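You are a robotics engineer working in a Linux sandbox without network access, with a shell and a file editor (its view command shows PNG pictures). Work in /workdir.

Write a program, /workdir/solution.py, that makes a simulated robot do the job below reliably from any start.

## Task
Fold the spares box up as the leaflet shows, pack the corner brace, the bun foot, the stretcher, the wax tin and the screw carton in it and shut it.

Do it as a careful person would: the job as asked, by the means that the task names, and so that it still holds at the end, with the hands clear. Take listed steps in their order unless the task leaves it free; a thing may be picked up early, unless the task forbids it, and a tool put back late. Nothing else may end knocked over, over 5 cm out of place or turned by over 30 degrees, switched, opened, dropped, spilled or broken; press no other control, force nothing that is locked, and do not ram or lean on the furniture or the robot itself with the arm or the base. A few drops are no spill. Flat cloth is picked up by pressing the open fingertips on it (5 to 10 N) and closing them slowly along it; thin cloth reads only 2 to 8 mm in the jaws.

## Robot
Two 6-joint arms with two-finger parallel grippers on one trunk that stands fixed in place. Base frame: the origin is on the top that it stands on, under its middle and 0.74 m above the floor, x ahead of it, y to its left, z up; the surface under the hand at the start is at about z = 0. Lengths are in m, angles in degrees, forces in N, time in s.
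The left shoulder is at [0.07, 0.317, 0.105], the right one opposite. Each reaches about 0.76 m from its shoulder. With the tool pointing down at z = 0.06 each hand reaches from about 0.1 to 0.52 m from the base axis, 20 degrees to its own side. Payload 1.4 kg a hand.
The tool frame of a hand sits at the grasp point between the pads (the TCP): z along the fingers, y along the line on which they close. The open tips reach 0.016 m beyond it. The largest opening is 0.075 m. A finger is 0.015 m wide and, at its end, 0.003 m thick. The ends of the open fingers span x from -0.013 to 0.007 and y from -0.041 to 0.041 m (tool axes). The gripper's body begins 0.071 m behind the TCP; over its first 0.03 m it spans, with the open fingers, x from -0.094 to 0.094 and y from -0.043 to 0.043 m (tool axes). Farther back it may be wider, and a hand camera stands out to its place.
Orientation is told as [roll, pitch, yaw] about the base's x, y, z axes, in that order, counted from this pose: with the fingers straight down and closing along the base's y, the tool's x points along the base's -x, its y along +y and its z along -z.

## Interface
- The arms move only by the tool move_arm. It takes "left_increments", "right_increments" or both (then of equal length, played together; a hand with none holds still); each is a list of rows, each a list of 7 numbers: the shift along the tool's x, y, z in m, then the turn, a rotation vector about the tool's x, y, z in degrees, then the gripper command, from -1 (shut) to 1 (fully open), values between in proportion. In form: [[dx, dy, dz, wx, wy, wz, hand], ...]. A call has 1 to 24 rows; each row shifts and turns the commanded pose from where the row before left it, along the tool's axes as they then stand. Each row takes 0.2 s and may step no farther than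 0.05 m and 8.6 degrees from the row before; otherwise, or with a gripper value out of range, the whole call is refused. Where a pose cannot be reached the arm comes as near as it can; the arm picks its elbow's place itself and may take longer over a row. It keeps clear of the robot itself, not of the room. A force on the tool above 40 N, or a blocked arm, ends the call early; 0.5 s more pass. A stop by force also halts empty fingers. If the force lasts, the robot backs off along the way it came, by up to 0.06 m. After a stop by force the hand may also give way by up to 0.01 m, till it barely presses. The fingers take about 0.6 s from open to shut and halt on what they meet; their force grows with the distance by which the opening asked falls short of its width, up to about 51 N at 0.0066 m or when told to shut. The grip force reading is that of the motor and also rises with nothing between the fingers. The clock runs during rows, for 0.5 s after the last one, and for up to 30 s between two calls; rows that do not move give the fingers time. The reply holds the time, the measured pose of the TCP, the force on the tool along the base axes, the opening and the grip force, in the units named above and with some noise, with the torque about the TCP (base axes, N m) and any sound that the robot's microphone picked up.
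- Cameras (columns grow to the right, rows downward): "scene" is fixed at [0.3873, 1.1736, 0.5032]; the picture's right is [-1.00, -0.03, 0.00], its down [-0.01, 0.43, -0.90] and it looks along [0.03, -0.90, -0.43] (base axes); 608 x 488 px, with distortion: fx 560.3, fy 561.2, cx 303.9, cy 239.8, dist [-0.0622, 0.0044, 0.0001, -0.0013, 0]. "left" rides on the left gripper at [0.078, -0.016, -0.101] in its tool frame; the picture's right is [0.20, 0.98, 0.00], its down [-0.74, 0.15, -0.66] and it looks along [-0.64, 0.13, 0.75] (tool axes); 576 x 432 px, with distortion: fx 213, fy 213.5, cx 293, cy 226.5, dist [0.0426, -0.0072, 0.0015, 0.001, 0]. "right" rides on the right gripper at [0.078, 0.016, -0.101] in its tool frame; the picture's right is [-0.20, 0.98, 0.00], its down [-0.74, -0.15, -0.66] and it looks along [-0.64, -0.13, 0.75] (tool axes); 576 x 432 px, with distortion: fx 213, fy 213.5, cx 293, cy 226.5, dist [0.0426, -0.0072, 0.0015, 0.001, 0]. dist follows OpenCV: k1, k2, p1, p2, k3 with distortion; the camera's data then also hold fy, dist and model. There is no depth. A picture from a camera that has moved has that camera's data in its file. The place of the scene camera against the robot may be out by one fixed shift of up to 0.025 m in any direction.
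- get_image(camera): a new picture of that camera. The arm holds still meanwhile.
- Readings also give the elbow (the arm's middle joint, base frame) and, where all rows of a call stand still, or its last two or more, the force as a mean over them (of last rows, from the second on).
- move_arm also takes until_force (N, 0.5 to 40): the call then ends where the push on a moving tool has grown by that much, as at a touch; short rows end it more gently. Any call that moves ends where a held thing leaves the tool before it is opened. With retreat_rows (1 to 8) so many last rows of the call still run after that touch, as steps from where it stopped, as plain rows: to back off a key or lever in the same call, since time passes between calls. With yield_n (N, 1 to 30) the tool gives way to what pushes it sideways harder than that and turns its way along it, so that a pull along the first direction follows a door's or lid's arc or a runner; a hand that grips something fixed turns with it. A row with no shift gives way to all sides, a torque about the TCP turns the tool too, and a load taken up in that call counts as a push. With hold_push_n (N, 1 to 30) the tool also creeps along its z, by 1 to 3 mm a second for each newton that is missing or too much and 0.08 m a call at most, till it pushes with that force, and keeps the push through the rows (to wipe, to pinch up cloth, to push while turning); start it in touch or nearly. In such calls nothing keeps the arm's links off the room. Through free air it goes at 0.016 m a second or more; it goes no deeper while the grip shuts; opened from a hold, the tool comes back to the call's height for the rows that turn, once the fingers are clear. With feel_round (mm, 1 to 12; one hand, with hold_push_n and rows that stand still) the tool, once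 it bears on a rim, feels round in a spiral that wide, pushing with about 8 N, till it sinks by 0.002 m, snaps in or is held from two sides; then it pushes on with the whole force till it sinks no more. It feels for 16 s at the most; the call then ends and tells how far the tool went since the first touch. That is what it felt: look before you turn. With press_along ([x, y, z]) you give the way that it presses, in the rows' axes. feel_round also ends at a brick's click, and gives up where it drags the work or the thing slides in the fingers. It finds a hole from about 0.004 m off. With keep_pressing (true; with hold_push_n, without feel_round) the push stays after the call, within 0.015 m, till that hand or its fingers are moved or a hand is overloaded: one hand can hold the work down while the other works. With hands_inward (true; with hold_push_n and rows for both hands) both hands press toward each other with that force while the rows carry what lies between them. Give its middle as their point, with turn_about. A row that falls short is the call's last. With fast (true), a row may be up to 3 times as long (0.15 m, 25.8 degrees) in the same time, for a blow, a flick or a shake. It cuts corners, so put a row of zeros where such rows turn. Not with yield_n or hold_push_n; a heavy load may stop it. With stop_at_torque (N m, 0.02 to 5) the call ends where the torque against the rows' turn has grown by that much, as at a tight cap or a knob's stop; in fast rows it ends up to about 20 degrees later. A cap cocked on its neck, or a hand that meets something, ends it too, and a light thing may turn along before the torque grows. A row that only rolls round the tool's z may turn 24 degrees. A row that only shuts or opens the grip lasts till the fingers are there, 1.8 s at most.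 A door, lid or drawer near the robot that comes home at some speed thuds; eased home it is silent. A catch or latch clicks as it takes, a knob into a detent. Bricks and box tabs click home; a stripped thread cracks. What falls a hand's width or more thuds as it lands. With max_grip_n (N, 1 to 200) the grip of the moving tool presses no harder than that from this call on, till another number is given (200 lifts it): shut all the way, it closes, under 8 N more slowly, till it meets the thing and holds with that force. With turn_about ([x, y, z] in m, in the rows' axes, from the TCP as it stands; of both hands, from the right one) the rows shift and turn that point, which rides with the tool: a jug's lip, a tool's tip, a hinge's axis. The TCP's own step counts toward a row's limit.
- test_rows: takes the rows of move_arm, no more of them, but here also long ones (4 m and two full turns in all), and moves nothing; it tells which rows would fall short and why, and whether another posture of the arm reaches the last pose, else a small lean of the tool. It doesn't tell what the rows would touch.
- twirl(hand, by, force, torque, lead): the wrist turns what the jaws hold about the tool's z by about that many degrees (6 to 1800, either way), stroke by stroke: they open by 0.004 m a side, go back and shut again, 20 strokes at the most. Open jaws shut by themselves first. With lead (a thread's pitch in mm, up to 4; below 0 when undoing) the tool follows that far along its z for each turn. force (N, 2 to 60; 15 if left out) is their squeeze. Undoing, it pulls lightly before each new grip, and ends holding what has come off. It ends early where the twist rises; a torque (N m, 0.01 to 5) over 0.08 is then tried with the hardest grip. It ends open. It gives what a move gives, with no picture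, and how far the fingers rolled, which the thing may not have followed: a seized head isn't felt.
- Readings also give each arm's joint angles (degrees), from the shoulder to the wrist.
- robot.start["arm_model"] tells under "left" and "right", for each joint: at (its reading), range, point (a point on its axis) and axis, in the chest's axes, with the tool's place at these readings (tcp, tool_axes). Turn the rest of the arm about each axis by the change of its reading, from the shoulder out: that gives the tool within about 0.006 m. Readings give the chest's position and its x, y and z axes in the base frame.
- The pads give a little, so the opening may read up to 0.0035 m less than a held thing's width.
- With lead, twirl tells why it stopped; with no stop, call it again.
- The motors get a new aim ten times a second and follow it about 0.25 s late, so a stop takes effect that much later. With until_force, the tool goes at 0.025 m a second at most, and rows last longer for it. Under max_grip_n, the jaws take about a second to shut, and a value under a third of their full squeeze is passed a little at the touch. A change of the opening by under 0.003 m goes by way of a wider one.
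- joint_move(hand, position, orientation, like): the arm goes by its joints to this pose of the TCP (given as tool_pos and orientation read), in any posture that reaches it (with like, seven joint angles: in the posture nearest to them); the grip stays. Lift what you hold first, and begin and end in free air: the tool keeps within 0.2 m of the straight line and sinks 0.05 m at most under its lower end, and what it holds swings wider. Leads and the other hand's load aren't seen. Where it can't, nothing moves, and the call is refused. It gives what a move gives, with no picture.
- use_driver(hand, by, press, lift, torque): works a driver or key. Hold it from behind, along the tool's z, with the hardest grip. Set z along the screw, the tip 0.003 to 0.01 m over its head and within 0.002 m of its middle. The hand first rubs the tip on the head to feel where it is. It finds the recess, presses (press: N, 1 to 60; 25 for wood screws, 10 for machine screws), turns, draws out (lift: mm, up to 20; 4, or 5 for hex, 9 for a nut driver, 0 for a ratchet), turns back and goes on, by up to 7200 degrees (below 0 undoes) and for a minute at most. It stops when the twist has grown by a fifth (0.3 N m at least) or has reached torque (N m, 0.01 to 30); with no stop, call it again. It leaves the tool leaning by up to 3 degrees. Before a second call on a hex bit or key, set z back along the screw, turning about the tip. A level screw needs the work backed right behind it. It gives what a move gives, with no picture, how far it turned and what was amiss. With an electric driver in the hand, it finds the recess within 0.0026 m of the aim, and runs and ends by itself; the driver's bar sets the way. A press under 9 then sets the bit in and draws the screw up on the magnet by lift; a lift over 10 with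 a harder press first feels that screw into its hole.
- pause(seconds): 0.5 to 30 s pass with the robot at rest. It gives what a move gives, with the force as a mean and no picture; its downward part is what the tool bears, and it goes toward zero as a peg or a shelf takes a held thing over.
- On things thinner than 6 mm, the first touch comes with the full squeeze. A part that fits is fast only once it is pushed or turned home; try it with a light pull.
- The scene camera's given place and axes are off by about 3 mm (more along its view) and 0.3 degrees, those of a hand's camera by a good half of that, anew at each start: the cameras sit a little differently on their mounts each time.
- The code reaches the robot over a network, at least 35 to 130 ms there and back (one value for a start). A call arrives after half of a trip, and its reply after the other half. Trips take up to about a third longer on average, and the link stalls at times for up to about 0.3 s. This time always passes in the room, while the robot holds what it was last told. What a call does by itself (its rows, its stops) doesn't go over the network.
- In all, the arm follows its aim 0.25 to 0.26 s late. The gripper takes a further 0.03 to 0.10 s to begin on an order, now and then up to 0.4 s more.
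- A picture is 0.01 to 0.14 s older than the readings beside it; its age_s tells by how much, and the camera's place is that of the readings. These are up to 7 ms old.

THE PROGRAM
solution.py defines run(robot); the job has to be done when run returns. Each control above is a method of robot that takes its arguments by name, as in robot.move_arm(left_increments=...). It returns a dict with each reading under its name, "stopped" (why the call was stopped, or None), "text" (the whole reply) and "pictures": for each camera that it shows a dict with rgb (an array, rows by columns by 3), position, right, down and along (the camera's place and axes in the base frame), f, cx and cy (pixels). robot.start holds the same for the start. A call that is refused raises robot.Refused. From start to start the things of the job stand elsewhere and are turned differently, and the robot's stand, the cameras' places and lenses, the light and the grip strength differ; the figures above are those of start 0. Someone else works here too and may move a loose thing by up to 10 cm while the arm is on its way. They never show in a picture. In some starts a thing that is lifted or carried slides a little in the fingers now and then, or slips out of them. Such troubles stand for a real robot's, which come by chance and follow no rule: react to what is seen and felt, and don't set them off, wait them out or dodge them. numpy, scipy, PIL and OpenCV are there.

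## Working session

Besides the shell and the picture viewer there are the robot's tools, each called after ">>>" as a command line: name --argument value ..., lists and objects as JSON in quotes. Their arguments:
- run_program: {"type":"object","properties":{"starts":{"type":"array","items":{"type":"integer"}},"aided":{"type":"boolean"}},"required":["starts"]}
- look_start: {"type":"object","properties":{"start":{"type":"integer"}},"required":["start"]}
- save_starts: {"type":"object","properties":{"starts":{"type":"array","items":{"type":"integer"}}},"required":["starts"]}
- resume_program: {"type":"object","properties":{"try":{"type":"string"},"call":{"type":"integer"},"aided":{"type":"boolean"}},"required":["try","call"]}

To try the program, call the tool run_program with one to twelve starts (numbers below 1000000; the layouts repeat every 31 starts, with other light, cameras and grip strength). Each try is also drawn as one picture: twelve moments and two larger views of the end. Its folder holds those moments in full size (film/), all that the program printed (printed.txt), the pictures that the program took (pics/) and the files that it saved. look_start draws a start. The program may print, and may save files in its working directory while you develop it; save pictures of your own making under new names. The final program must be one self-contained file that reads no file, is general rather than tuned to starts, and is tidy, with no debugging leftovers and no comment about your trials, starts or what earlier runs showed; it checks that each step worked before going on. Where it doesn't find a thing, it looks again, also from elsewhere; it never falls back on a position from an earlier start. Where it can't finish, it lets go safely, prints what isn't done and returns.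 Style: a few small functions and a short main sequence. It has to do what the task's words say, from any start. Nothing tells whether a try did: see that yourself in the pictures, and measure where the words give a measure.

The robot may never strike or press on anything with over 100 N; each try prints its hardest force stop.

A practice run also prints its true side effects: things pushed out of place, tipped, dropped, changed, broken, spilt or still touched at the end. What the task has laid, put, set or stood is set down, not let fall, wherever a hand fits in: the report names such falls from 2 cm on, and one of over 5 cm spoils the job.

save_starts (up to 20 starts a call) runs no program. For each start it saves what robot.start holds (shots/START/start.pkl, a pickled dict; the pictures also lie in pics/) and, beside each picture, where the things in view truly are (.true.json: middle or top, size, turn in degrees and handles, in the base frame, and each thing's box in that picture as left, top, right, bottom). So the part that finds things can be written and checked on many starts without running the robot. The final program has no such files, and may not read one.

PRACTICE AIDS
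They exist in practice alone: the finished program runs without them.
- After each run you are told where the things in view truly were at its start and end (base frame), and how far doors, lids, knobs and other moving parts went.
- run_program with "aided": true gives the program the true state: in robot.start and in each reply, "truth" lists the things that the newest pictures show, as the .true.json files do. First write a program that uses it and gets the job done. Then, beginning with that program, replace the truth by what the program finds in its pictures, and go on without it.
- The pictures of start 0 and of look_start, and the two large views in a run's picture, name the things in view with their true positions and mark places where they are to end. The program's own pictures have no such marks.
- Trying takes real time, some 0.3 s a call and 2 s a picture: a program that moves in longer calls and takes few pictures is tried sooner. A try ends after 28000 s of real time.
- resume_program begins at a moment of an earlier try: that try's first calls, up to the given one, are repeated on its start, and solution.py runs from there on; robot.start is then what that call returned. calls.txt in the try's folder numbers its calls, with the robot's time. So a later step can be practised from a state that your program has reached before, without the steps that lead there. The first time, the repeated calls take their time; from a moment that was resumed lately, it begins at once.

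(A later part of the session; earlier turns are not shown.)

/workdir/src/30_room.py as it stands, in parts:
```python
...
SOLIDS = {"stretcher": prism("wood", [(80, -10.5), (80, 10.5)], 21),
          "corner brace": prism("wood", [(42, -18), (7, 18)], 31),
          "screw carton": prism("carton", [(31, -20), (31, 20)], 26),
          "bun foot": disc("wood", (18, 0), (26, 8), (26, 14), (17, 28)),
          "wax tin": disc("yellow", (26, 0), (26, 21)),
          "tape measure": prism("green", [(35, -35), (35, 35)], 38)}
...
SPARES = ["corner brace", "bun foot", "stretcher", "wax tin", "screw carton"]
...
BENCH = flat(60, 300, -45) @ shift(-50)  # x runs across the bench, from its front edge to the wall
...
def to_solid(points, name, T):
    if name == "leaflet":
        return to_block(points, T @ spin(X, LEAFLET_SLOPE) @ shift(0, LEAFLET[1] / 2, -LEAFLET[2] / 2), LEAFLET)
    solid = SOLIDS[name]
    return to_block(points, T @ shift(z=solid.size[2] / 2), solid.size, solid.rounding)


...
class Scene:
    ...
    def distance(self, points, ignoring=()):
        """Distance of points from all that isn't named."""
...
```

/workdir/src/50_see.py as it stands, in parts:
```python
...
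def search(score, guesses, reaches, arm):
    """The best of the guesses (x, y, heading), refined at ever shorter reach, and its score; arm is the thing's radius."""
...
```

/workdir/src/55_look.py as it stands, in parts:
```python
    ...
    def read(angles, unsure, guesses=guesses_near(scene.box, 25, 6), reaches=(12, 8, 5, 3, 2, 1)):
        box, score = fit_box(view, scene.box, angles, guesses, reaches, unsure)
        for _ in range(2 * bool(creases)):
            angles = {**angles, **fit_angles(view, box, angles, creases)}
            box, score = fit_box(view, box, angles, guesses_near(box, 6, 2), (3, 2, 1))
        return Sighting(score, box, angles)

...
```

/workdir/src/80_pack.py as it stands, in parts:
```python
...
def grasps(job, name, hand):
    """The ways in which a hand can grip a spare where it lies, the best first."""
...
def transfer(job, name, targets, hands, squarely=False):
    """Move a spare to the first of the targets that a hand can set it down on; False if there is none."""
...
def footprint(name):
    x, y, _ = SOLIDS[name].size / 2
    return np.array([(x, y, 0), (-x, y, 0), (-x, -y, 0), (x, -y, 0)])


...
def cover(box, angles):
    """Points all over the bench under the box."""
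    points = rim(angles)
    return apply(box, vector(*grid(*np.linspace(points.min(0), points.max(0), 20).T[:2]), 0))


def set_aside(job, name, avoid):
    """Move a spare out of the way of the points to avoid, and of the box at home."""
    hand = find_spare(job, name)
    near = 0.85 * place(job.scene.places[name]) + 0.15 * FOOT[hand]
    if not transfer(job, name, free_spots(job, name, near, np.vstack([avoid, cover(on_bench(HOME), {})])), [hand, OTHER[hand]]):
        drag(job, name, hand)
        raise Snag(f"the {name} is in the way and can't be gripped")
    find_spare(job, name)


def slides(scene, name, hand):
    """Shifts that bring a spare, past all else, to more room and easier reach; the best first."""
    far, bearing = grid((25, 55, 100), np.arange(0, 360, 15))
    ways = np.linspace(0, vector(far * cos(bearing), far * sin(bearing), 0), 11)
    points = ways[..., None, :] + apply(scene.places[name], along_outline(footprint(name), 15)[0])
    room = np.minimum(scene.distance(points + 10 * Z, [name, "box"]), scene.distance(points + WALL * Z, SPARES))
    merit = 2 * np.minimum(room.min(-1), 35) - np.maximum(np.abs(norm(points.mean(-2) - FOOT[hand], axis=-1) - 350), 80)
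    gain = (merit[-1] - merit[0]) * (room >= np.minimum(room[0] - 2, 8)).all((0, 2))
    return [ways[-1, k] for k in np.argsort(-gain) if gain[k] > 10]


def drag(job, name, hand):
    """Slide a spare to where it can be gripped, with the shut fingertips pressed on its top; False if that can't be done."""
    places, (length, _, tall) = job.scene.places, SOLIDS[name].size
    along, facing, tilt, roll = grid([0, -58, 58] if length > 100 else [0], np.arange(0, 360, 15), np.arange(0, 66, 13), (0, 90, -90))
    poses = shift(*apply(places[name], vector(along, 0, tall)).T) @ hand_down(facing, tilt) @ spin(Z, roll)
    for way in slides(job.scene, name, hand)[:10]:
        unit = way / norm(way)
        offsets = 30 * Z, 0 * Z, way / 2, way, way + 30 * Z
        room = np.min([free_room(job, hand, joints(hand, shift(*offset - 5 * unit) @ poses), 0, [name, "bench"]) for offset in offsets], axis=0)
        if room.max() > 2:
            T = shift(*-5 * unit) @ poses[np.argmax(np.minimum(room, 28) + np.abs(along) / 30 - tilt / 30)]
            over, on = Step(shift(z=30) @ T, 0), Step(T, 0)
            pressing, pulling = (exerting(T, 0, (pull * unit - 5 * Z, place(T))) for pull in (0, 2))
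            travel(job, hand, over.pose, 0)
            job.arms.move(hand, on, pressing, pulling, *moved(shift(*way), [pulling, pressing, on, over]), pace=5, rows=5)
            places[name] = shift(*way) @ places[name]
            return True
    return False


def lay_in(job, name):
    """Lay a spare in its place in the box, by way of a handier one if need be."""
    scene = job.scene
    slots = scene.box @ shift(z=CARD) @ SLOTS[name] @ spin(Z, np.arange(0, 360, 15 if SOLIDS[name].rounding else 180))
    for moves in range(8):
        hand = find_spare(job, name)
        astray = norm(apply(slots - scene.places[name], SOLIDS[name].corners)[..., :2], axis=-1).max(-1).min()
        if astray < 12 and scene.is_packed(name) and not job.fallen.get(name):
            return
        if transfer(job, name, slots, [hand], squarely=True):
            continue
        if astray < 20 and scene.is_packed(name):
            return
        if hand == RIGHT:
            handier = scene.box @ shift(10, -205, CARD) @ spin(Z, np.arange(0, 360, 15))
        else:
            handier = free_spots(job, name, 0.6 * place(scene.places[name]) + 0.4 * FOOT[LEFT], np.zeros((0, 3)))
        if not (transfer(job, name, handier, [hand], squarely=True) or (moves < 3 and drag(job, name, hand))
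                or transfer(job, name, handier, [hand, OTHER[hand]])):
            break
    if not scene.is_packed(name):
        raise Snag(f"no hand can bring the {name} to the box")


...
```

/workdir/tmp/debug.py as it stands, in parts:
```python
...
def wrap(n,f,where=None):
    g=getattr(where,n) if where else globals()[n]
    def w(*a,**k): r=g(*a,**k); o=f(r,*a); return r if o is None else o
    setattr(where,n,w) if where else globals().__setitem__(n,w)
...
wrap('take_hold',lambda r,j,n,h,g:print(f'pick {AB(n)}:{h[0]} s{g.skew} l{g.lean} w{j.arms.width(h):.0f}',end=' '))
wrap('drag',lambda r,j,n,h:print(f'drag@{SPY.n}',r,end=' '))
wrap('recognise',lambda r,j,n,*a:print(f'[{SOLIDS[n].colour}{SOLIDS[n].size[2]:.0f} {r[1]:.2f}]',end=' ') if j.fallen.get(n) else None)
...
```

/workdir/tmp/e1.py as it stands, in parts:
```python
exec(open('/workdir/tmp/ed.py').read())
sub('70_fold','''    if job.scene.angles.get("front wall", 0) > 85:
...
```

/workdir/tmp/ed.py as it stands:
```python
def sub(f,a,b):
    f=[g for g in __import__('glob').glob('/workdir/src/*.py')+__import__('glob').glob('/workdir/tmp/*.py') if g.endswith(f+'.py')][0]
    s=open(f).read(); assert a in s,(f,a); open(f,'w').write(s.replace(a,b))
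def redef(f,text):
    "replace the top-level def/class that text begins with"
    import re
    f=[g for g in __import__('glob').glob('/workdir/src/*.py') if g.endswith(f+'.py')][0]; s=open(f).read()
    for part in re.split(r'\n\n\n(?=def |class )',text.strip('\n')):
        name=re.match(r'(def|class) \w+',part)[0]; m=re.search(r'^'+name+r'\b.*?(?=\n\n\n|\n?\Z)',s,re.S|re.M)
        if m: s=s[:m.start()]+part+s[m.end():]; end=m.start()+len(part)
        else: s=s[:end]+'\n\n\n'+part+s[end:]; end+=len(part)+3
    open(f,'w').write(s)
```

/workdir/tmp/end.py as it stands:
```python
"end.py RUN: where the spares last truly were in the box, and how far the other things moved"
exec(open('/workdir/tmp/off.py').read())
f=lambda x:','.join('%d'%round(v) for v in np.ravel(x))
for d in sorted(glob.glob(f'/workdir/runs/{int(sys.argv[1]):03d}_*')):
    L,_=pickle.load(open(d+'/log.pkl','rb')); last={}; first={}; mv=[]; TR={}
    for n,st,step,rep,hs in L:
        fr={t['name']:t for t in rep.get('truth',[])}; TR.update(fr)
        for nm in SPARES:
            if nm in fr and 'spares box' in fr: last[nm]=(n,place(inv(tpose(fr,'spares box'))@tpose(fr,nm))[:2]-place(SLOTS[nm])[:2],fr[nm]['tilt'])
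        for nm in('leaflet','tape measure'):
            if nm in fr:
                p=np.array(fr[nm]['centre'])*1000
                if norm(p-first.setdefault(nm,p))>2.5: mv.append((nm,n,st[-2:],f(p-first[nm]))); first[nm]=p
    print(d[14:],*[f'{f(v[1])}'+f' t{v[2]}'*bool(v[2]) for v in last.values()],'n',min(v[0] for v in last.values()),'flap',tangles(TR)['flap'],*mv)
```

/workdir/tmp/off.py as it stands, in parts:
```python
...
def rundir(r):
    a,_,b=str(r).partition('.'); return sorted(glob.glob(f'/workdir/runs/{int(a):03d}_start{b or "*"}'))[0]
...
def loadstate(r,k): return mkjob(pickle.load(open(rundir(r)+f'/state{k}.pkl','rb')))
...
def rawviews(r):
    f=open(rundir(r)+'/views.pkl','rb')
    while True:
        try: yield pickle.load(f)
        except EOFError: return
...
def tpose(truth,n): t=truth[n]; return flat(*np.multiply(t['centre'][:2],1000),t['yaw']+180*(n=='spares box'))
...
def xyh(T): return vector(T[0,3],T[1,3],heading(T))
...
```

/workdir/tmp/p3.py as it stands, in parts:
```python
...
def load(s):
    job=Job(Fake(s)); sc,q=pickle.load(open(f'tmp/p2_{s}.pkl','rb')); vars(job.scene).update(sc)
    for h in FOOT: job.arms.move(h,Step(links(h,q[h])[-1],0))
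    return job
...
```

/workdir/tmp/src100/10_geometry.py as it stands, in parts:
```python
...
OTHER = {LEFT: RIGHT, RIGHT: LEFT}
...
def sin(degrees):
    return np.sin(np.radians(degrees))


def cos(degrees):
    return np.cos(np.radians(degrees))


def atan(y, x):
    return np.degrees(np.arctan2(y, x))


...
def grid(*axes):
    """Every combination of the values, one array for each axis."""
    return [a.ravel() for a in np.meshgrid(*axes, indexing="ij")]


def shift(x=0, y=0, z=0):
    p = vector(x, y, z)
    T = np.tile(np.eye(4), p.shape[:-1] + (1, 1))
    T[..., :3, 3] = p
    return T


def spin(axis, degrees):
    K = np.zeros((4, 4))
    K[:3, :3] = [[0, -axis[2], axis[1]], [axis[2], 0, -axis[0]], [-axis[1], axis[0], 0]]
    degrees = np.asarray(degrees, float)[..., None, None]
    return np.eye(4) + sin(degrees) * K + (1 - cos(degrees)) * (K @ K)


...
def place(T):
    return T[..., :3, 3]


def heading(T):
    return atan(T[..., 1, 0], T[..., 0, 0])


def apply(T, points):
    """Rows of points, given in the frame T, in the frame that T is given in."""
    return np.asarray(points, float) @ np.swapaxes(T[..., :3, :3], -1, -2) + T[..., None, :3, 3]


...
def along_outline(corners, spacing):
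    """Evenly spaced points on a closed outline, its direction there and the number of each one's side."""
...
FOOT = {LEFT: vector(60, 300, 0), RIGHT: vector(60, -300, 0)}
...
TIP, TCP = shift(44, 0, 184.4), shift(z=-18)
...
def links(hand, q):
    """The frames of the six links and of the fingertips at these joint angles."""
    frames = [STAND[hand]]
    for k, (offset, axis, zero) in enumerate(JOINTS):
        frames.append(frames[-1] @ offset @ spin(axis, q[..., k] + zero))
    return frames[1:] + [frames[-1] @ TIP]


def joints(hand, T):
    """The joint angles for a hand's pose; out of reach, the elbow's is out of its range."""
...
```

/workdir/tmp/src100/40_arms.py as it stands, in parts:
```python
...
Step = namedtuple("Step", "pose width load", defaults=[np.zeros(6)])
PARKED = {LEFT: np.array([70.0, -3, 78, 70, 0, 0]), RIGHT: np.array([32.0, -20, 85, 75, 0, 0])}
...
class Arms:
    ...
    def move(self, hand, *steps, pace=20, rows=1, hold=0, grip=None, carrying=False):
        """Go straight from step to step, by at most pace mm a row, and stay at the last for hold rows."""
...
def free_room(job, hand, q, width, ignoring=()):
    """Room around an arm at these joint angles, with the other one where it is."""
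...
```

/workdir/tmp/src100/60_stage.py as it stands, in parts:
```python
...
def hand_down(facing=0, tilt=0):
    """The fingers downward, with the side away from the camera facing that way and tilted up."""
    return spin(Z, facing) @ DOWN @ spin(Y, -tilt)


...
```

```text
FW=88 |10@283 <corner brace 290 err[7. 2.] 0 s0.89 t0> pick CB:l s0 l12 w36 pick CB:l s0 l0 w36 |11@319 pick BF:l s0 l0 w51 |12@338 Trying again: the stretcher has moved.
pick STR:l s0 l12 w18 |13@372 pick WT:r s0 l0 w50 |14@397 !404 ["right: row 8 (row 8: the arm would meet the robot's body; short by 0.004 m and 0.0 degrees)"]
Trying again: the right arm fell short (out of reach).
pick SC:r s0 l12 w42 pick SC:l s0 l0 w40 |15@451 CARRY[265. 426.  -1.]->[270. 421.  -2.] |16@460 (35,0,180) LW=64 |17@490 (15,12,0) RW=93 |18@520 (-35,12,180) FLA=98 |19@551 CARRY[272. 212.   4.]->[273. 211.   5.] |20@560 (90,25) BW=95/90.5 LID=85/92.2 DONE 583 1411.7 cpu128

start 53: the program ran to its end; ended at 1391 s after 564 calls; force stops 2, the hardest at 40 N; side effects: none; picture: runs/101_start53/film.png
truly, at the start (base frame, m): spares box middle [0.351, 0.346, 0.002], turned 121.0 degrees; corner brace middle [0.398, 0.599, 0.016], turned 156.0 degrees; spares box inside top [0.35, 0.345, 0.003], turned 121.0 degrees; bun foot middle [0.609, 0.471, 0.014], turned -88.0 degrees; stretcher middle [0.645, 0.667, 0.011], turned -4.0 degrees; wax tin middle [0.333, -0.102, 0.011], turned -61.0 degrees; screw carton middle [0.106, -0.125, 0.013], turned 75.0 degrees; spares box right side middle [0.285, 0.454, 0.002], turned to 0.0 degrees (shut 90.0, open 0.0); spares box right front ear middle [0.379, 0.511, 0.002], turned to -0.0 degrees (shut 90.0, open 0.0); spares box right back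 ear middle [0.192, 0.397, 0.002], turned to 0.0 degrees (shut 90.0, open 0.0); tape measure middle [0.198, -0.071, 0.019], turned -49.0 degrees; spares box right lid wing middle [0.105, 0.332, 0.002], turned to 0.0 degrees (shut 90.0, open 0.0); spares box front wall middle [0.445, 0.403, 0.002], turned to -0.0 degrees (shut 90.0, open 0.0); spares box back wall middle [0.257, 0.288, 0.002], turned to -0.0 degrees (shut 90.0, open 0.0); spares box wall top middle [0.469, 0.418, 0.002], turned to -0.0 degrees (shut 90.0, open 0.0); spares box inner wall middle [0.494, 0.433, 0.002], turned to -0.0 degrees (shut 90.0, open 0.0)
truly, at the end (base frame, m): spares box right lid wing middle [0.309, 0.357, 0.029], turned to 91.3 degrees (shut 90.0, open 0.0); spares box right side middle [0.306, 0.362, 0.027], turned to 89.5 degrees (shut 90.0, open 0.0); spares box right back ear middle [0.281, 0.28, 0.027], turned to 90.6 degrees (shut 90.0, open 0.0); spares box lid middle [0.385, 0.298, 0.049], turned to 92.1 degrees (shut 90.0, open 0.0); spares box back wall middle [0.338, 0.234, 0.027], turned to 90.5 degrees (shut 90.0, open 0.0); spares box wall top middle [0.436, 0.367, 0.053], turned to 81.8 degrees (shut 90.0, open 0.0); spares box inner wall middle [0.434, 0.364, 0.028], turned to 97.3 degrees (shut 90.0, open 0.0); spares box front wall middle [0.438, 0.37, 0.027], turned to 89.5 degrees (shut 90.0, open 0.0); spares box left lid wing middle [0.465, 0.242, 0.029], turned to 87.9 degrees (shut 90.0, open 0.0); spares box left side middle [0.47, 0.242, 0.027], turned to 89.5 degrees (shut 90.0, open 0.0); tape measure middle [0.198, -0.071, 0.019], turned -49.0 degrees; leaflet middle [0.548, 0.13, 0.133], turned -125.0 degrees
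truly, parts that move: spares box right side turns from 90 (shut) to 0 (open) degrees: 0 at the start, 0 to 138.4 on the way, 89.5 at the end; spares box right front ear turns from 90 (shut) to 0 (open) degrees: -0 at the start, -7.9 to 136.3 on the way, 89.6 at the end; spares box right back ear turns from 90 (shut) to 0 (open) degrees: 0 at the start, -7.9 to 167.7 on the way, 90.6 at the end; spares box right lid wing turns from 90 (shut) to 0 (open) degrees: 0 at the start, 0 to 159.5 on the way, 91.3 at the end; spares box front wall turns from 90 (shut) to 0 (open) degrees: -0 at the start, -0.5 to 91.6 on the way, 89.5 at the end; spares box back wall turns from 90 (shut) to 0 (open) degrees: -0 at the start, -5 to 90.5 on the way, 90.5 at the end; spares box wall top turns from 90 (shut) to 0 (open) degrees: -0 at the start, -2.3 to 88.3 on the way, 81.8 at the end; spares box inner wall turns from 90 (shut) to 0 (open) degrees: -0 at the start, -0.1 to 123 on the way, 97.3 at the end
|0@0 |1@63 (35,12,180) LS=82 |2@95 CARRY[267. 202.   3.]->[263. 203.   3.] |3@104 (35,22,0) Trying again: the left arm fell short (stopped in row 4 (left hand): the force on the tool passed its limit at 40 N (the readings are from after the stop)).
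RS=51 (35,12,0) Trying again: the left arm fell short (stopped in row 3 (left hand): the force on the tool passed its limit at 40 N (the readings are from after the stop)).
RS=85/75.5 (15,22,0) RS=79 |4@163 CARRY[261. 190.  -0.]->[267. 192.  -0.] ((30,-245,125,25),25,(-90,10)) LFE=79 |5@187 ((30,-245,125,25),0,(90,0)) RFE=79/None |6@198 ((50,-262,100,35),0,(-90,0)) LBE=90 |7@214 ((50,-262,100,35),25,(90,0)) RBE=92 |8@225 (-35,0,0) IW=50 |9@258 ((30,-245,125,25),) !283 ['heard: click, click']
FW=88 |10@288 pick CB:l s0 l0 w36 |11@306 pick BF:l s0 l0 w51 |12@324 pick STR:l s0 l12 w21 pick STR:l s0 l0 w19 |13@358 pick WT:r s0 l0 w50 pick WT:l s0 l0 w50 |14@397 pick SC:r s0 l0 w40 pick SC:l s0 l0 w40 |15@435 CARRY[265. 426.  -1.]->[271. 421.  -2.] |16@445 (35,0,180) LW=64 |17@470 (15,22,0) RW=92 |18@500 (-35,12,180) FLA=98 |19@531 CARRY[272. 212.   4.]->[275. 218.   5.] |20@540 (-90,50) BW=90 LID=91 DONE 564 1390.7 cpu139

start 55: the program ran to its end; ended at 1435 s after 583 calls; force stops 2, the hardest at 40 N; side effects: none; picture: runs/101_start55/film.png
truly, at the start (base frame, m): spares box middle [0.325, 0.311, 0.002], turned 119.0 degrees; corner brace middle [0.514, 0.538, 0.016], turned 73.0 degrees; spares box inside top [0.324, 0.311, 0.003], turned 119.0 degrees; bun foot middle [0.619, 0.445, 0.014], turned 87.0 degrees; stretcher middle [0.74, 0.476, 0.011], turned -43.0 degrees; wax tin middle [0.236, -0.263, 0.011], turned -138.0 degrees; screw carton middle [0.301, -0.127, 0.013], turned -149.0 degrees; spares box right side middle [0.264, 0.423, 0.002], turned to 0.0 degrees (shut 90.0, open 0.0); spares box right front ear middle [0.36, 0.476, 0.002], turned to -0.0 degrees (shut 90.0, open 0.0); tape measure middle [0.198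, -0.071, 0.019], turned -49.0 degrees; spares box right back ear middle [0.168, 0.37, 0.002], turned to 0.0 degrees (shut 90.0, open 0.0); spares box right lid wing middle [0.078, 0.308, 0.002], turned to 0.0 degrees (shut 90.0, open 0.0); spares box front wall middle [0.421, 0.365, 0.002], turned to -0.0 degrees (shut 90.0, open 0.0); spares box wall top middle [0.446, 0.379, 0.002], turned to -0.0 degrees (shut 90.0, open 0.0); spares box inner wall middle [0.471, 0.392, 0.002], turned to -0.0 degrees (shut 90.0, open 0.0); spares box back wall middle [0.229, 0.258, 0.002], turned to -0.0 degrees (shut 90.0, open 0.0)
truly, at the end (base frame, m): spares box middle [0.388, 0.302, 0.002], turned 145.0 degrees; spares box right lid wing middle [0.31, 0.355, 0.029], turned to 95.9 degrees (shut 90.0, open 0.0); spares box right side middle [0.306, 0.361, 0.027], turned to 89.5 degrees (shut 90.0, open 0.0); spares box right back ear middle [0.282, 0.279, 0.027], turned to 90.8 degrees (shut 90.0, open 0.0); spares box lid middle [0.386, 0.298, 0.049], turned to 92.1 degrees (shut 90.0, open 0.0); spares box back wall middle [0.34, 0.234, 0.027], turned to 90.5 degrees (shut 90.0, open 0.0); spares box wall top middle [0.435, 0.368, 0.053], turned to 81.7 degrees (shut 90.0, open 0.0); spares box inner wall middle [0.433, 0.365, 0.028], turned to 97.4 degrees (shut 90.0, open 0.0); spares box front wall middle [0.437, 0.371, 0.027], turned to 89.5 degrees (shut 90.0, open 0.0); spares box left lid wing middle [0.467, 0.243, 0.029], turned to 87.9 degrees (shut 90.0, open 0.0); spares box left side middle [0.471, 0.243, 0.027], turned to 89.5 degrees (shut 90.0, open 0.0); tape measure middle [0.198, -0.071, 0.019], turned -49.0 degrees; leaflet middle [0.578, 0.119,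 0.133], turned -127.0 degrees
truly, parts that move: spares box right side turns from 90 (shut) to 0 (open) degrees: 0 at the start, 0 to 141.4 on the way, 89.5 at the end; spares box right front ear turns from 90 (shut) to 0 (open) degrees: -0 at the start, -14 to 136.9 on the way, 89.6 at the end; spares box right back ear turns from 90 (shut) to 0 (open) degrees: 0 at the start, -14 to 167.6 on the way, 90.8 at the end; spares box right lid wing turns from 90 (shut) to 0 (open) degrees: 0 at the start, 0 to 166.9 on the way, 95.9 at the end; spares box front wall turns from 90 (shut) to 0 (open) degrees: -0 at the start, -0.7 to 91.1 on the way, 89.5 at the end; spares box wall top turns from 90 (shut) to 0 (open) degrees: -0 at the start, -2.1 to 88.1 on the way, 81.7 at the end; spares box inner wall turns from 90 (shut) to 0 (open) degrees: -0 at the start, -0 to 122.2 on the way, 97.4 at the end; spares box back wall turns from 90 (shut) to 0 (open) degrees: -0 at the start, -4.7 to 90.5 on the way, 90.5 at the end
|0@0 <wax tin 61 err[ 466. -446.] 0 s0.33 t0> <wax tin 66 err[-0.  1.] 0 s0.43 t0> |1@71 (0,12,180) LS=82 |2@107 CARRY[267. 202.   3.]->[261. 203.   3.] |3@116 (35,22,0) RS=83 |4@146 ((30,-245,125,25),25,(-90,10)) LFE=79 |5@162 ((30,-245,125,25),0,(90,0)) RFE=78/None |6@173 ((50,-262,100,35),0,(-90,0)) LBE=91 |7@189 ((50,-262,100,35),25,(90,0)) RBE=91 |8@200 (0,12,0) IW=48 |9@228 ((30,-245,125,25),) !253 ['heard: click, click']
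FW=90 |10@258 pick CB:l s0 l0 w36 |11@276 pick BF:l s0 l0 w50 |12@294 drag@300 True drag@308 True drag@316 True pick STR:l s12 l30 w16 pick STR:l s0 l0 w19 |13@353 pick WT:r s0 l0 w50 pick WT:l s0 l0 w50 |14@391 pick SC:r s0 l0 w40 pick SC:l s0 l0 w40 Trying again: it slipped from the fingers.
<screw carton 429 err[ 1. -7.] -0 s0.83 t0> <screw carton 429 err[  0. -13.] -0 s0.55 t0> [carton26 1.01] pick SC:l s0 l0 w40 |15@455 CARRY[265. 426.  -1.]->[269. 421.  -2.] |16@464 (0,0,180) LW=65 |17@485 (15,22,0) RW=96 |18@520 (-35,12,180) FLA=98 |19@550 CARRY[272. 212.   4.]->[273. 216.   4.] |20@559 (90,0) BW=89 LID=89/92.1 DONE 583 1435.3 cpu140
```

```bash
cd /workdir; python3 tmp/end.py 101 2>&1 | cut -c1-200; cat > tmp/t2.py <<'E'
exec(open('/workdir/tmp/off.py').read())
np.set_printoptions(precision=0)
for r,name,a,b in(('101.13','corner brace',263,325),('101.35','stretcher',331,360),('101.55','stretcher',294,322),('101.28','stretcher',288,300)):
    print(r); ev=[]
    for c,p,S,st in rawviews(r):
        if a<=S['n']<=b and name in S['fresh']: ev.append((S['n'],'thing',xyh(S['W']@tpose(S['truth'],name)),S['truth'][name]['tilt']))
    for e in pickle.load(open(rundir(r)+'/log.pkl','rb'))[0]:
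        if a<=e[0]<=b and 'drag' in e[1]: ev.append((e[0],e[1][-1],place(e[2]['left'][0]),np.array(e[3]['left_tool_pos'])*1000,e[3]['left_contact_force']))
    for e in sorted(ev,key=lambda e:e[0]): print(' ',*e)
E
python3 tmp/t2.py
```

```text
101_start13 135,423 t90 7,284 -77,355 305,-284 209,-508 n 401 flap 0.2 ('leaflet', 371, ['lay_in', 'drag'], '-12,-28,0')
101_start15 -3,6 1,1 -2,-1 -3,1 -2,0 n 582 flap 99.0
101_start19 0,-3 -1,1 -3,-1 -2,1 -3,0 n 526 flap 99.4
101_start20 -1,0 -1,-3 -3,-1 -4,0 -2,-2 n 532 flap 99.8
101_start21 1,2 1,1 3,5 4,4 0,7 n 582 flap 98.5
101_start23 -1,1 1,-2 -2,1 -5,2 0,3 n 558 flap 99.3
101_start27 -2,3 -1,-2 -3,3 -1,3 1,3 n 560 flap 98.2
101_start28 -2,-2 -4,-2 -5,0 -2,-2 -2,3 n 543 flap 99.8
101_start29 -2,1 -1,1 0,1 -3,1 -1,2 n 560 flap 99.1 ('leaflet', 351, ['take_hold', 'travel'], '3,0,0')
101_start35 0,5 -1,3 -6,3 t180 -2,3 -1,4 n 584 flap 99.4
101_start53 0,0 1,-3 3,-1 0,-1 1,-1 n 563 flap 98.9
101_start55 -1,4 0,2 -1,2 2,5 1,4 n 582 flap 98.2
101.13
  263 thing [700. 612.  -2.] 0
  265 thing [700. 612.  -2.] 0
  266 travel [706. 613.  61.] [699. 607.  85.] [-0.7, -0.7, 0.6]
  267 drag [609. 639.  61.] [652. 611.  22.] [1.9, -0.7, 3.2]
  268 drag [609. 639.  61.] [601. 632.  55.] [-2.9, -1.5, -1.0]
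  269 drag [609. 639.  61.] [602. 633.  76.] [-0.2, -0.1, -0.5]
  271 thing [775. 575.  -5.] 0
  273 thing [775. 575.  -5.] 0
  275 thing [775. 575.  -5.] 0
  276 travel [779. 581.  61.] [766. 574.  82.] [-3.5, -2.0, 0.3]
  277 drag [753. 485.  61.] [753. 521.  20.] [-1.1, -0.1, 4.9]
  278 drag [753. 485.  61.] [739. 482.  52.] [-0.4, -0.2, -1.2]
  279 drag [753. 485.  61.] [740. 481.  72.] [-0.6, -0.2, 0.0]
  281 thing [775. 574.  -4.] 0
  283 thing [775. 574.  -4.] 0
  284 travel [778. 582.  61.] [765. 577.  73.] [-0.2, 1.1, -0.7]
  285 drag [752. 486.  61.] [748. 526.  21.] [0.8, -0.4, 3.7]
  286 drag [752. 486.  61.] [738. 482.  56.] [3.9, 1.4, -1.5]
  287 drag [752. 486.  61.] [738. 483.  73.] [-0.1, -0.5, -1.2]
  289 thing [774. 562.  -6.] 0
  291 thing [774. 562.  -6.] 0
  298 thing [774. 562.  -6.] 0
  301 thing [774. 562.  -6.] 0
  302 travel [780. 569.  61.] [764. 558.  86.] [0.9, -1.0, 0.3]
  303 travel [780. 569.  61.] [767. 564.  83.] [3.4, 2.2, -0.1]
  304 drag [732. 541.  61.] [736. 549.  49.] [2.1, 0.6, 4.9]
  305 drag [732. 541.  61.] [718. 537.  74.] [0.6, 0.5, 0.1]
  307 thing [770. 560.  -5.] 0
  309 thing [770. 560.  -5.] 0
  310 travel [776. 568.  61.] [762. 562.  84.] [-0.7, -1.1, 0.1]
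  311 drag [690. 518.  61.] [734. 547.  49.] [1.9, 0.2, 4.9]
  312 drag [690. 518.  61.] [674. 514.  42.] [-0.2, 0.4, -0.2]
  313 drag [690. 518.  61.] [675. 514.  74.] [-3.2, -1.2, 0.8]
  315 thing [764. 558.  -6.] 0
  317 thing [764. 558.  -6.] 0
  318 travel [770. 564.  61.] [757. 561.  84.] [-1.5, -1.3, -0.1]
  319 drag [684. 514.  61.] [722. 542.  48.] [2.0, 0.6, 3.6]
  320 drag [684. 514.  61.] [668. 511.  46.] [-0.5, 0.8, -0.8]
  321 drag [684. 514.  61.] [669. 511.  72.] [-0.4, -0.5, -1.0]
  323 thing [755. 528. -12.] 90
  325 thing [755. 528. -12.] 90
101.35
  331 thing [689. 556. 112.] 0
  333 thing [689. 556. 112.] 0
  334 travel [719. 505.  51.] [715. 505.  71.] [-0.2, -1.2, 0.3]
  335 drag [622. 479.  51.] [674. 494.  15.] [2.5, 0.8, 5.6]
  336 drag [622. 479.  51.] [616. 478.  29.] [-0.9, -0.6, 0.0]
  337 drag [622. 479.  51.] [618. 478.  60.] [0.3, -0.3, 0.1]
  339 thing [670. 548. 113.] 90
  341 thing [670. 548. 113.] 90
  342 travel [655. 602.  51.] [651. 600.  71.] [-0.6, -1.4, -1.0]
  343 drag [558. 576.  51.] [610. 589.  16.] [3.4, 1.6, 2.8]
  344 drag [558. 576.  51.] [555. 574.  37.] [1.3, 1.4, -0.7]
  345 drag [558. 576.  51.] [555. 574.  61.] [-1.0, -0.2, -1.0]
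  347 thing [649. 540. 112.] 180
  349 thing [649. 540. 112.] 180
  350 travel [679. 487.  51.] [678. 486.  69.] [-1.2, 0.1, -0.4]
  351 drag [582. 461.  51.] [644. 477.  36.] [2.3, -0.3, 4.5]
  352 drag [582. 461.  51.] [582. 461.  38.] [0.0, 0.7, -0.8]
  353 drag [582. 461.  51.] [582. 461.  63.] [1.1, 0.3, -0.4]
  355 thing [573. 518.  99.] 180
  359 thing [573. 518.  99.] 180
101.55
  294 thing [731. 480. -43.] 0
  296 thing [731. 480. -43.] 0
  297 travel [695. 525.  51.] [689. 523.  76.] [0.0, -0.8, 0.3]
  298 drag [599. 499.  51.] [642. 512.  19.] [3.2, 1.1, 1.8]
  299 drag [599. 499.  51.] [590. 500.  44.] [-0.7, -0.7, -0.7]
  300 drag [599. 499.  51.] [590. 499.  66.] [1.2, -0.1, -0.3]
  302 thing [731. 480. -43.] 0
  304 thing [731. 480. -43.] 0
  305 travel [696. 523.  51.] [689. 523.  74.] [-1.3, -0.2, -0.2]
  306 drag [600. 498.  51.] [646. 511.  19.] [5.3, 1.9, 1.8]
  307 drag [600. 498.  51.] [591. 498.  40.] [0.8, -0.3, -0.4]
  308 drag [600. 498.  51.] [592. 498.  65.] [0.1, 0.1, 0.0]
  310 thing [731. 480. -43.] 0
  312 thing [731. 480. -43.] 0
  313 travel [697. 523.  51.] [690. 522.  75.] [0.3, -0.3, 0.3]
  314 drag [601. 497.  51.] [646. 511.  19.] [4.3, 2.0, 2.9]
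  315 drag [601. 497.  51.] [592. 499.  39.] [0.6, -0.1, -2.1]
  316 drag [601. 497.  51.] [593. 497.  64.] [-2.2, -0.8, -0.9]
  318 thing [732. 480. -44.] 0
  320 thing [732. 480. -44.] 0
101.28
  288 thing [559. 641. -67.] 0
  290 thing [559. 641. -67.] 0
  291 travel [586. 596.  51.] [563. 590.  62.] [-1.5, -0.7, 0.1]
  292 drag [499. 546.  51.] [537. 572.  31.] [4.5, 3.0, 6.0]
  293 drag [499. 546.  51.] [480. 540.  32.] [-0.9, -0.3, -0.1]
  294 drag [499. 546.  51.] [478. 540.  54.] [-1.8, -1.2, 0.1]
  296 thing [489. 601. -78.] 0
  299 thing [489. 601. -78.] 0
```

```bash
cd /workdir; cat > tmp/t2.py <<'E'
exec(open('/workdir/tmp/off.py').read())
np.set_printoptions(precision=0)
import os
for d in sorted(glob.glob('runs/09[0-8]_*')+glob.glob('runs/10*')):
    if not os.path.exists(d+'/views.pkl'): continue
    txt=open(d+'/printed.txt').read()
    if not re.search('(brace|foot|stretcher|tin|carton) has moved',txt): continue
    r=d[5:8]+'.'+d.split('start')[1]; last={}
    for c,p,S,st in rawviews(r):
        for n in SPARES:
            if n in S['fresh']:
                x=xyh(tpose(S['truth'],n))
                if n in last and 'check_spare' in st and norm(x[:2]-last[n][:2])>15:
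                    h=min(FOOT,key=lambda h:norm(x[:2]-FOOT[h][:2])); print(r,n,last[n],x,round(norm(x[:2]-last[n][:2])),'r',round(norm(last[n][:2]-FOOT[h][:2])),round(norm(x[:2]-FOOT[h][:2])))
                last[n]=x
E
python3 tmp/t2.py; df -h /workdir | tail -1; sed -n 1,159p src/60_stage.py
```

```text
100.32 stretcher [ 557.  408. -148.] [ 529.  469. -148.] 67 r 509 499
100.37 corner brace [375. 608. -49.] [356. 556. -49.] 55 r 441 391
100.40 bun foot [375. 575. -26.] [290. 522. -24.] 100 r 418 320
101.15 stretcher [548. 682. -18.] [478. 683. -18.] 70 r 620 567
101.27 bun foot [537. 641. 157.] [613. 703. 157.] 98 r 586 684
101.29 wax tin [ 328. -114. -176.] [ 394. -112. -178.] 66 r 326 383
101.35 bun foot [ 573.  471. -175.] [ 622.  511. -178.] 63 r 541 600
/dev/vda        252G  7.2G   74G   9% /
# ---------------------------------------------------------------- bringing the box where a fold can be made
# A plan gives each hand's steps in the box's frame; with two hands, the second one holds still.

HOME = np.array([271, 197, 3])  # the spot on the bench where both hands reach the box
FORWARD = np.array([265, 426, -1])  # where the left hand reaches all of the lid


def hand_down(facing=0, tilt=0):
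    """The fingers downward, with the side away from the camera facing that way and tilted up."""
    return spin(Z, facing) @ DOWN @ spin(Y, -tilt)


def on_bench(spots):
    return BENCH @ flat(*np.moveaxis(np.asarray(spots, float), -1, 0))


def spot_of(T):
    T = inv(BENCH) @ T
    return vector(T[0, 3], T[1, 3], heading(T))


def above(hand, step):
    """The step from which a hand comes down on a wall: higher, and leaning toward its arm's foot to stay in reach."""
    out = place(step.pose) - place(inv(on_bench(HOME)) @ shift(*FOOT[hand]))
    pivot = shift(*place(step.pose)) @ spin(Z, atan(out[1], out[0]))
    return Step(shift(z=50) @ pivot @ spin(Y, -8) @ inv(pivot) @ step.pose, step.width)


def plan_room(job, plan, boxes, ignoring=SPARES):
    """The least room that the arms have in a plan, for each of these poses of the box."""
    found, bulk, aimed = [], [], []
    for hand, steps in plan.items():
        poses, widths, loads = (np.array(column) for column in zip(*steps))
        q = joints(hand, boxes[..., None, :, :] @ poses)
        bent = give(hand, q, loads)
        share = bearable(hand, q, bent)
        read = q + bent * np.minimum(share, 1)[..., None] - job.arms.error[hand]
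        bulk.append(balls(hand, q, widths))
        aimed.append(as_read(hand, balls(hand, read, widths)))
        found += [own_room(hand, each, widths, job.arms.refused[hand]) for each in (q - job.arms.error[hand], read)]
        found += [35 * share - 20, (norm(place(boxes[..., None, :, :] @ poses) - FOOT[hand], axis=-1) - 8 * norm(loads[:, :3], axis=1)) / 5,
                  job.scene.room(bulk[-1], ["box", "bench", *ignoring])]
    if len(bulk) == 2:
        found += [gap_between(moving, still[..., -1:, :, :]) + spare for (moving, still), spare in ((bulk, 5), (aimed, 0))]
    return np.min([room.min(-1) for room in found], axis=0)


def box_room(scene, boxes):
    """Room around the box at these poses, but for the spares."""
    points = apply(boxes, rim(scene.angles, 30))
    column = np.hypot(norm((points - place(STAND[LEFT]))[..., :2], axis=-1), 8 * np.maximum(12 - points[..., 2], 0)) - 60
    return np.minimum(scene.distance(points, ["box", *SPARES]), column).min(-1)


def clear_of_walls(angles, steps):
    """Whether a hand keeps off the panels that stand at these angles."""
    edges = rim(angles, 8)
    centres = np.array([apply(step.pose, hand_balls(step.width)) for step in steps])
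    return (norm(centres[..., None, :] - edges[edges[:, 2] > 15], axis=-1) > HAND_BALLS[:, 3:4] + CARD).all()


def in_the_way(job, points, wanted):
    scene = job.scene
    return [name for name in SPARES if name in scene.places and not scene.is_packed(name)
            and (to_solid(points, name, scene.places[name]) < wanted).any()]


def stage(job, plan, *choices):
    """Choose a plan's arguments from the choices, moving the box and the spares as far as it needs."""
    options, plans = zip(*((option, steps) for option in product(*choices) if (steps := plan(*option))))
    for tries_left in (2, 1, 0):
        room = np.array([plan_room(job, each, job.scene.box) for each in plans])
        if room.max() > 2 * tries_left:
            break
        carry_box(job, best_spot(job, plans))
    else:
        raise Snag("the hands have no room for it")
    best = np.argmax(np.minimum(room, 15) * [0.6 ** job.tried.count(option) if each > 0 else 1 for option, each in zip(options, room)])
    job.tried.append(options[best])
    for hand, steps in plans[best].items():
        swept = np.array([balls(hand, joints(hand, step.pose), step.width) for step in moved(job.scene.box, steps)])
        for name in in_the_way(job, swept, RADII + 6):
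            set_aside(job, name, swept[swept[..., 2] < 60])
    return options[best]


def box_spots(scene, middle):
    """Spots where the box has room, the nearest to the middle first."""
    away = np.random.default_rng(0).normal(size=(1500, 3)) * np.linspace(0, 1.5, 1500)[:, None] ** 0.5
    spots = middle + away[np.argsort(norm(away * (1, 2, 1), axis=1))] * (30, 80, 9)
    return spots[box_room(scene, on_bench(spots)) > 14]


def best_spot(job, plans):
    """A spot nearby where one of the plans has ample room."""
    spots, room = box_spots(job.scene, spot_of(job.scene.box)), np.zeros(0)
    while len(room) < len(spots) and room.max(initial=0) < max(15 - len(room) / 30, 5):
        boxes = on_bench(spots[len(room):len(room) + 40])
        room = np.r_[room, np.max([plan_room(job, plan, boxes) for plan in plans], axis=0)]
    if room.max(initial=0) <= 0:
        raise Snag("the box has no place where the hands can get at it")
    return spots[np.argmax(np.minimum(room, 14))]


def act(job, hand, *steps, **options):
    """Make steps that are given in the box's frame."""
    job.arms.move(hand, *moved(job.scene.box, steps), **options)


def approach(job, hand, step):
    """Bring a hand to a step above the box, and look whether the box is still where it was."""
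    before = job.scene.box
    travel(job, hand, before @ step.pose, step.width)
    check_box(job, hand)
    if norm(place(before @ step.pose) - place(job.scene.box @ step.pose)) > 12:
        raise Snag("the box has moved")


def wall_grips(angles):
    """Ways to hold the box by a wall that stands: the steps above it and on it."""
    for name, middle in (("front wall", 3), ("right side", 0), ("left side", 0)):
        if angles.get(name, 0) > 65:
            for tilt, along, facing in product((10, -10, 30), (0, -45, 45), (0, 180)):
                T = PANELS[name].crease @ shift(along, -middle, 26) @ hand_down(facing, tilt)
                yield [above(LEFT, Step(T, 50)), Step(T, 50)]


def carry_box(job, spot):
    """Slide the box to a spot on the bench, holding it by a wall."""
    scene, start = job.scene, spot_of(job.scene.box)
    way = route(start, spot, lambda spots: box_room(scene, on_bench(spots)), 14, np.array([25, 50, 8]))
    boxes = on_bench(way[2::3])
    swept = apply(boxes, rim(scene.angles, 12))
    for name in in_the_way(job, swept, 10):
        gaps = to_solid(swept, name, scene.places[name]).min(-1)
        if gaps.min() < gaps[0] - 1:
            set_aside(job, name, swept.reshape(-1, 3))
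    grips = list(wall_grips(scene.angles))
    room = [plan_room(job, {LEFT: steps}, boxes).min() for steps in grips]
    if max(room, default=0) <= 0:
        raise Snag("the box can't be held to move it")
    over, on = grips[np.argmax(np.minimum(room, 20))]
    park(job, RIGHT)
    approach(job, LEFT, over)
    act(job, LEFT, on, pace=12)
    job.arms.set_jaws(LEFT, 0)
    job.arms.move(LEFT, *(Step(box @ on.pose, 0) for box in boxes), pace=12, hold=2)
    scene.move_box(boxes[-1])
    job.arms.set_jaws(LEFT, 45)
    act(job, LEFT, over)
    inspect(job)


def bring_to(job, middle):
    for spot in box_spots(job.scene, middle)[:1]:
        if rows_needed(job.scene.box, on_bench(spot), 12, 3) > 1:
            carry_box(job, spot)
```

```bash
cd /workdir; cat > tmp/cov.py <<'E'
exec(open('/workdir/tmp/off.py').read())
import os,time
from multiprocessing import Pool
np.set_printoptions(precision=0)
L={}
for d in sorted(glob.glob('runs/09[0-8]_*')+glob.glob('runs/10[01]*')):
    if os.path.exists(d+'/state14.pkl') and os.path.exists(d+'/state10.pkl'): L[int(d.split('start')[1])%31]=d[5:8]+'.'+d.split('start')[1]
def cases(l):
    rng=np.random.default_rng(l)
    for k,n in enumerate(SPARES):
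        j=loadstate(L[l],10+k); T0=j.scene.places[n]; c=0
        for t in range(40):
            a=rng.uniform(0,360); d=rng.uniform(50,100)*(t>0); T=shift(d*cos(a),d*sin(a))@T0
            P=apply(T,along_outline(footprint(n),10)[0])+3*Z
            if SOLIDS[n].rounding: P=apply(T,SOLIDS[n].corners*(1,1,0))+3*Z
            if t and (j.scene.distance(P,[n]).min()<10 or cKDTree(cover(j.scene.box,j.scene.angles)).query(place(T))[0]<20 or min(norm(P-f,axis=1).min() for f in FOOT.values())<75 or apply(inv(BENCH),P)[:,0].min()<20): continue
            j.scene.places[n]=T; yield j,k,n,T,t
            c+=1
            if c==9: break
def parked(j,h):
    o=OTHER[h]; j.arms.command[o]=links(o,PARKED[o])[-1]@TCP; j.arms.angles=lambda hh:PARKED[hh]
def one(l):
    out=[]
    for j,k,n,T,t in cases(l):
        h=min(FOOT,key=lambda e:norm(place(T)-FOOT[e])); parked(j,h)
        G=grasps(j,n,h); sq=sum(abs(g.lean)<=12 and not g.skew for g in G); v=place(T)-FOOT[h]
        out.append((l,k,n,T,t,h,len(G),sq,norm(v),(heading(T)-atan(v[1],v[0])+90)%180-90))
    return out
if __name__=='__main__':
    R=sum(Pool(2).map(one,sorted(L)),[]); pickle.dump(R,open('tmp/cov.pkl','wb')); print(len(L),len(R))
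    for n in SPARES:
        for mv in(0,1):
            S=[r for r in R if r[2]==n and (r[4]>0)==mv]; print(n,mv,len(S),'nosquare',sum(r[7]==0 for r in S),'none',sum(r[6]==0 for r in S))
    for r in R:
        if r[6]==0: print(r[0],r[2],r[4],xyh(r[3]),round(r[8]),round(r[9]))
E
time OMP_NUM_THREADS=1 python3 tmp/cov.py
```

```text
31 1331
corner brace 0 31 nosquare 1 none 0
corner brace 1 248 nosquare 15 none 5
bun foot 0 31 nosquare 0 none 0
bun foot 1 248 nosquare 5 none 5
stretcher 0 31 nosquare 6 none 0
stretcher 1 216 nosquare 51 none 10
wax tin 0 31 nosquare 0 none 0
wax tin 1 248 nosquare 0 none 0
screw carton 0 31 nosquare 0 none 0
screw carton 1 216 nosquare 2 none 0
4 stretcher 1 [718. 622. 112.] 732 86
4 stretcher 3 [709. 650. 112.] 737 83
4 stretcher 4 [743. 508. 112.] 714 -85
4 stretcher 6 [757. 515. 112.] 730 -85
10 bun foot 5 [ 710.  283. -173.] 650 8
10 bun foot 9 [ 702.  266. -173.] 643 10
13 corner brace 2 [785. 656.  -0.] 807 -26
13 corner brace 4 [783. 558.  -0.] 767 -20
13 corner brace 5 [678. 699.  -0.] 736 -33
13 corner brace 6 [761. 646.  -0.] 782 -26
13 corner brace 10 [700. 700.  -0.] 754 -32
23 bun foot 1 [740. 260.  66.] 681 69
23 bun foot 8 [724. 263.  66.] 665 69
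23 bun foot 9 [698. 272.  66.] 638 68
26 stretcher 2 [788. 624.  18.] 797 -6
30 stretcher 3 [807. 492. 163.] 771 -32
30 stretcher 4 [830. 478. 163.] 790 -30
30 stretcher 5 [801. 468. 163.] 760 -30
30 stretcher 7 [779. 574. 163.] 770 -38
30 stretcher 8 [806. 566. 163.] 792 -37
real	3m59.841s
user	7m9.954s
sys	0m40.358s
```

```bash
cd /workdir; cat > tmp/e.py <<'E'
exec(open('/workdir/tmp/ed.py').read())
s=open('src/80_pack.py').read().replace('def drag(','def nudge(').replace('drag(job','nudge(job'); open('src/80_pack.py','w').write(s)
redef('pack','''def nudge(job, name, hand):
    """Push a spare with the shut fingertips to where it can be gripped; False if that can't be done."""
    places = job.scene.places
    facing, tilt, roll = grid(np.arange(0, 360, 15), np.arange(0, 66, 13), (0, 90, -90))
    for way in slides(job.scene, name, hand)[:30]:
        line = place(places[name]) + 14 * Z - np.outer(np.arange(100), way / norm(way))
        poses = shift(*line[np.argmax(to_solid(line, name, places[name]) > 11)]) @ hand_down(facing, tilt) @ spin(Z, roll)
        path = shift(*np.transpose([45 * Z, 0 * Z, way / 2, way, way + 45 * Z]))
        q = joints(hand, path[:, None] @ poses)
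        room = np.minimum(free_room(job, hand, q, 0, [name, "bench"]).min(0), free_room(job, hand, q[1], 0, ["bench"]) + 7)
        if room.max() > 0:
            over, *others = path @ poses[np.argmax(np.minimum(room, 12) - tilt / 30)]
            travel(job, hand, over, 0)
            job.arms.move(hand, *(Step(T, 0) for T in others), pace=5)
            places[name] = shift(*way * 0.8) @ places[name]
            return True
    return False''')
sub('pack','''        if not (transfer(job, name, handier, [hand], squarely=True) or (moves < 3 and nudge(job, name, hand))
                or transfer(job, name, handier, [hand, OTHER[hand]])):''','''        if not (transfer(job, name, handier, [hand, OTHER[hand]]) or nudge(job, name, hand)):''')
sub('pack','for moves in range(8)','for _ in range(6)')
sub('pack','grid((25, 55, 100)','grid((30, 60, 100)')
sub('debug',"wrap('drag',lambda r,j,n,h:print(f'drag@","wrap('nudge',lambda r,j,n,h:print(f'nudge@")
E
python3 tmp/e.py; cat > tmp/cov2.py <<'E'
__name__='x'; exec(open('/workdir/tmp/cov.py').read())
class Stop(Exception): pass
def travel(job,hand,T,w): print('  at',place(T).round(),joints(hand,T).round(),'way',sys._getframe(1).f_locals['way']); raise Stop
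for l,k,n,T,t,h,a,b,r,ang in pickle.load(open('tmp/cov.pkl','rb')):
    if a==0:
        j=loadstate(L[l],10+k); j.scene.places[n]=T; parked(j,h); t=time.time(); G=grasps(j,n,h); print(l,n,xyh(T),round(r),round(ang),len(G),end=' ')
        try: print(nudge(j,n,h),round(time.time()-t))
        except Stop: pass
E
python3 tmp/cov2.py
```

```text
4 stretcher [718. 622. 112.] 732 86 0   at [694. 711.  59.] [ 33.  73.  37.   7.  11. -94.] way [ 26. -97.   0.]
4 stretcher [709. 650. 112.] 737 83 0 False 5
4 stretcher [743. 508. 112.] 714 -85 0   at [789. 428.  59.] [ 8. 67. 49.  1. -8. 94.] way [-50.  87.   0.]
4 stretcher [757. 515. 112.] 730 -85 0   at [803. 435.  59.] [ 9. 73. 35.  8. -8. 94.] way [-50.  87.   0.]
10 bun foot [ 710.  283. -173.] 650 8 0 False 2
10 bun foot [ 702.  266. -173.] 643 10 0   at [669. 247.  59.] [ 10.  56.  65.   9. -48. -59.] way [26. 15.  0.]
13 corner brace [785. 656.  -0.] 807 -26 0 False 5
13 corner brace [783. 558.  -0.] 767 -20 0 False 5
13 corner brace [678. 699.  -0.] 736 -33 0   at [731. 685.  59.] [ 30.  78.  25.  14.  14. -96.] way [-97.  26.   0.]
13 corner brace [761. 646.  -0.] 782 -26 0 False 5
13 corner brace [700. 700.  -0.] 754 -32 0   at [729. 670.  59.] [ 33.  76.  30.  10.  -2. -88.] way [-71.  71.   0.]
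23 bun foot [740. 260.  66.] 681 69 0 False 2
23 bun foot [724. 263.  66.] 665 69 0 False 3
23 bun foot [698. 272.  66.] 638 68 0   at [665. 253.  59.] [ 11.  52.  71.   7. -49. -58.] way [26. 15.  0.]
26 stretcher [788. 624.  18.] 797 -6 0 False 5
30 stretcher [807. 492. 163.] 771 -32 0 False 5
30 stretcher [830. 478. 163.] 790 -30 0 False 5
30 stretcher [801. 468. 163.] 760 -30 0 False 5
30 stretcher [779. 574. 163.] 770 -38 0 False 5
30 stretcher [806. 566. 163.] 792 -37 0 False 6
```

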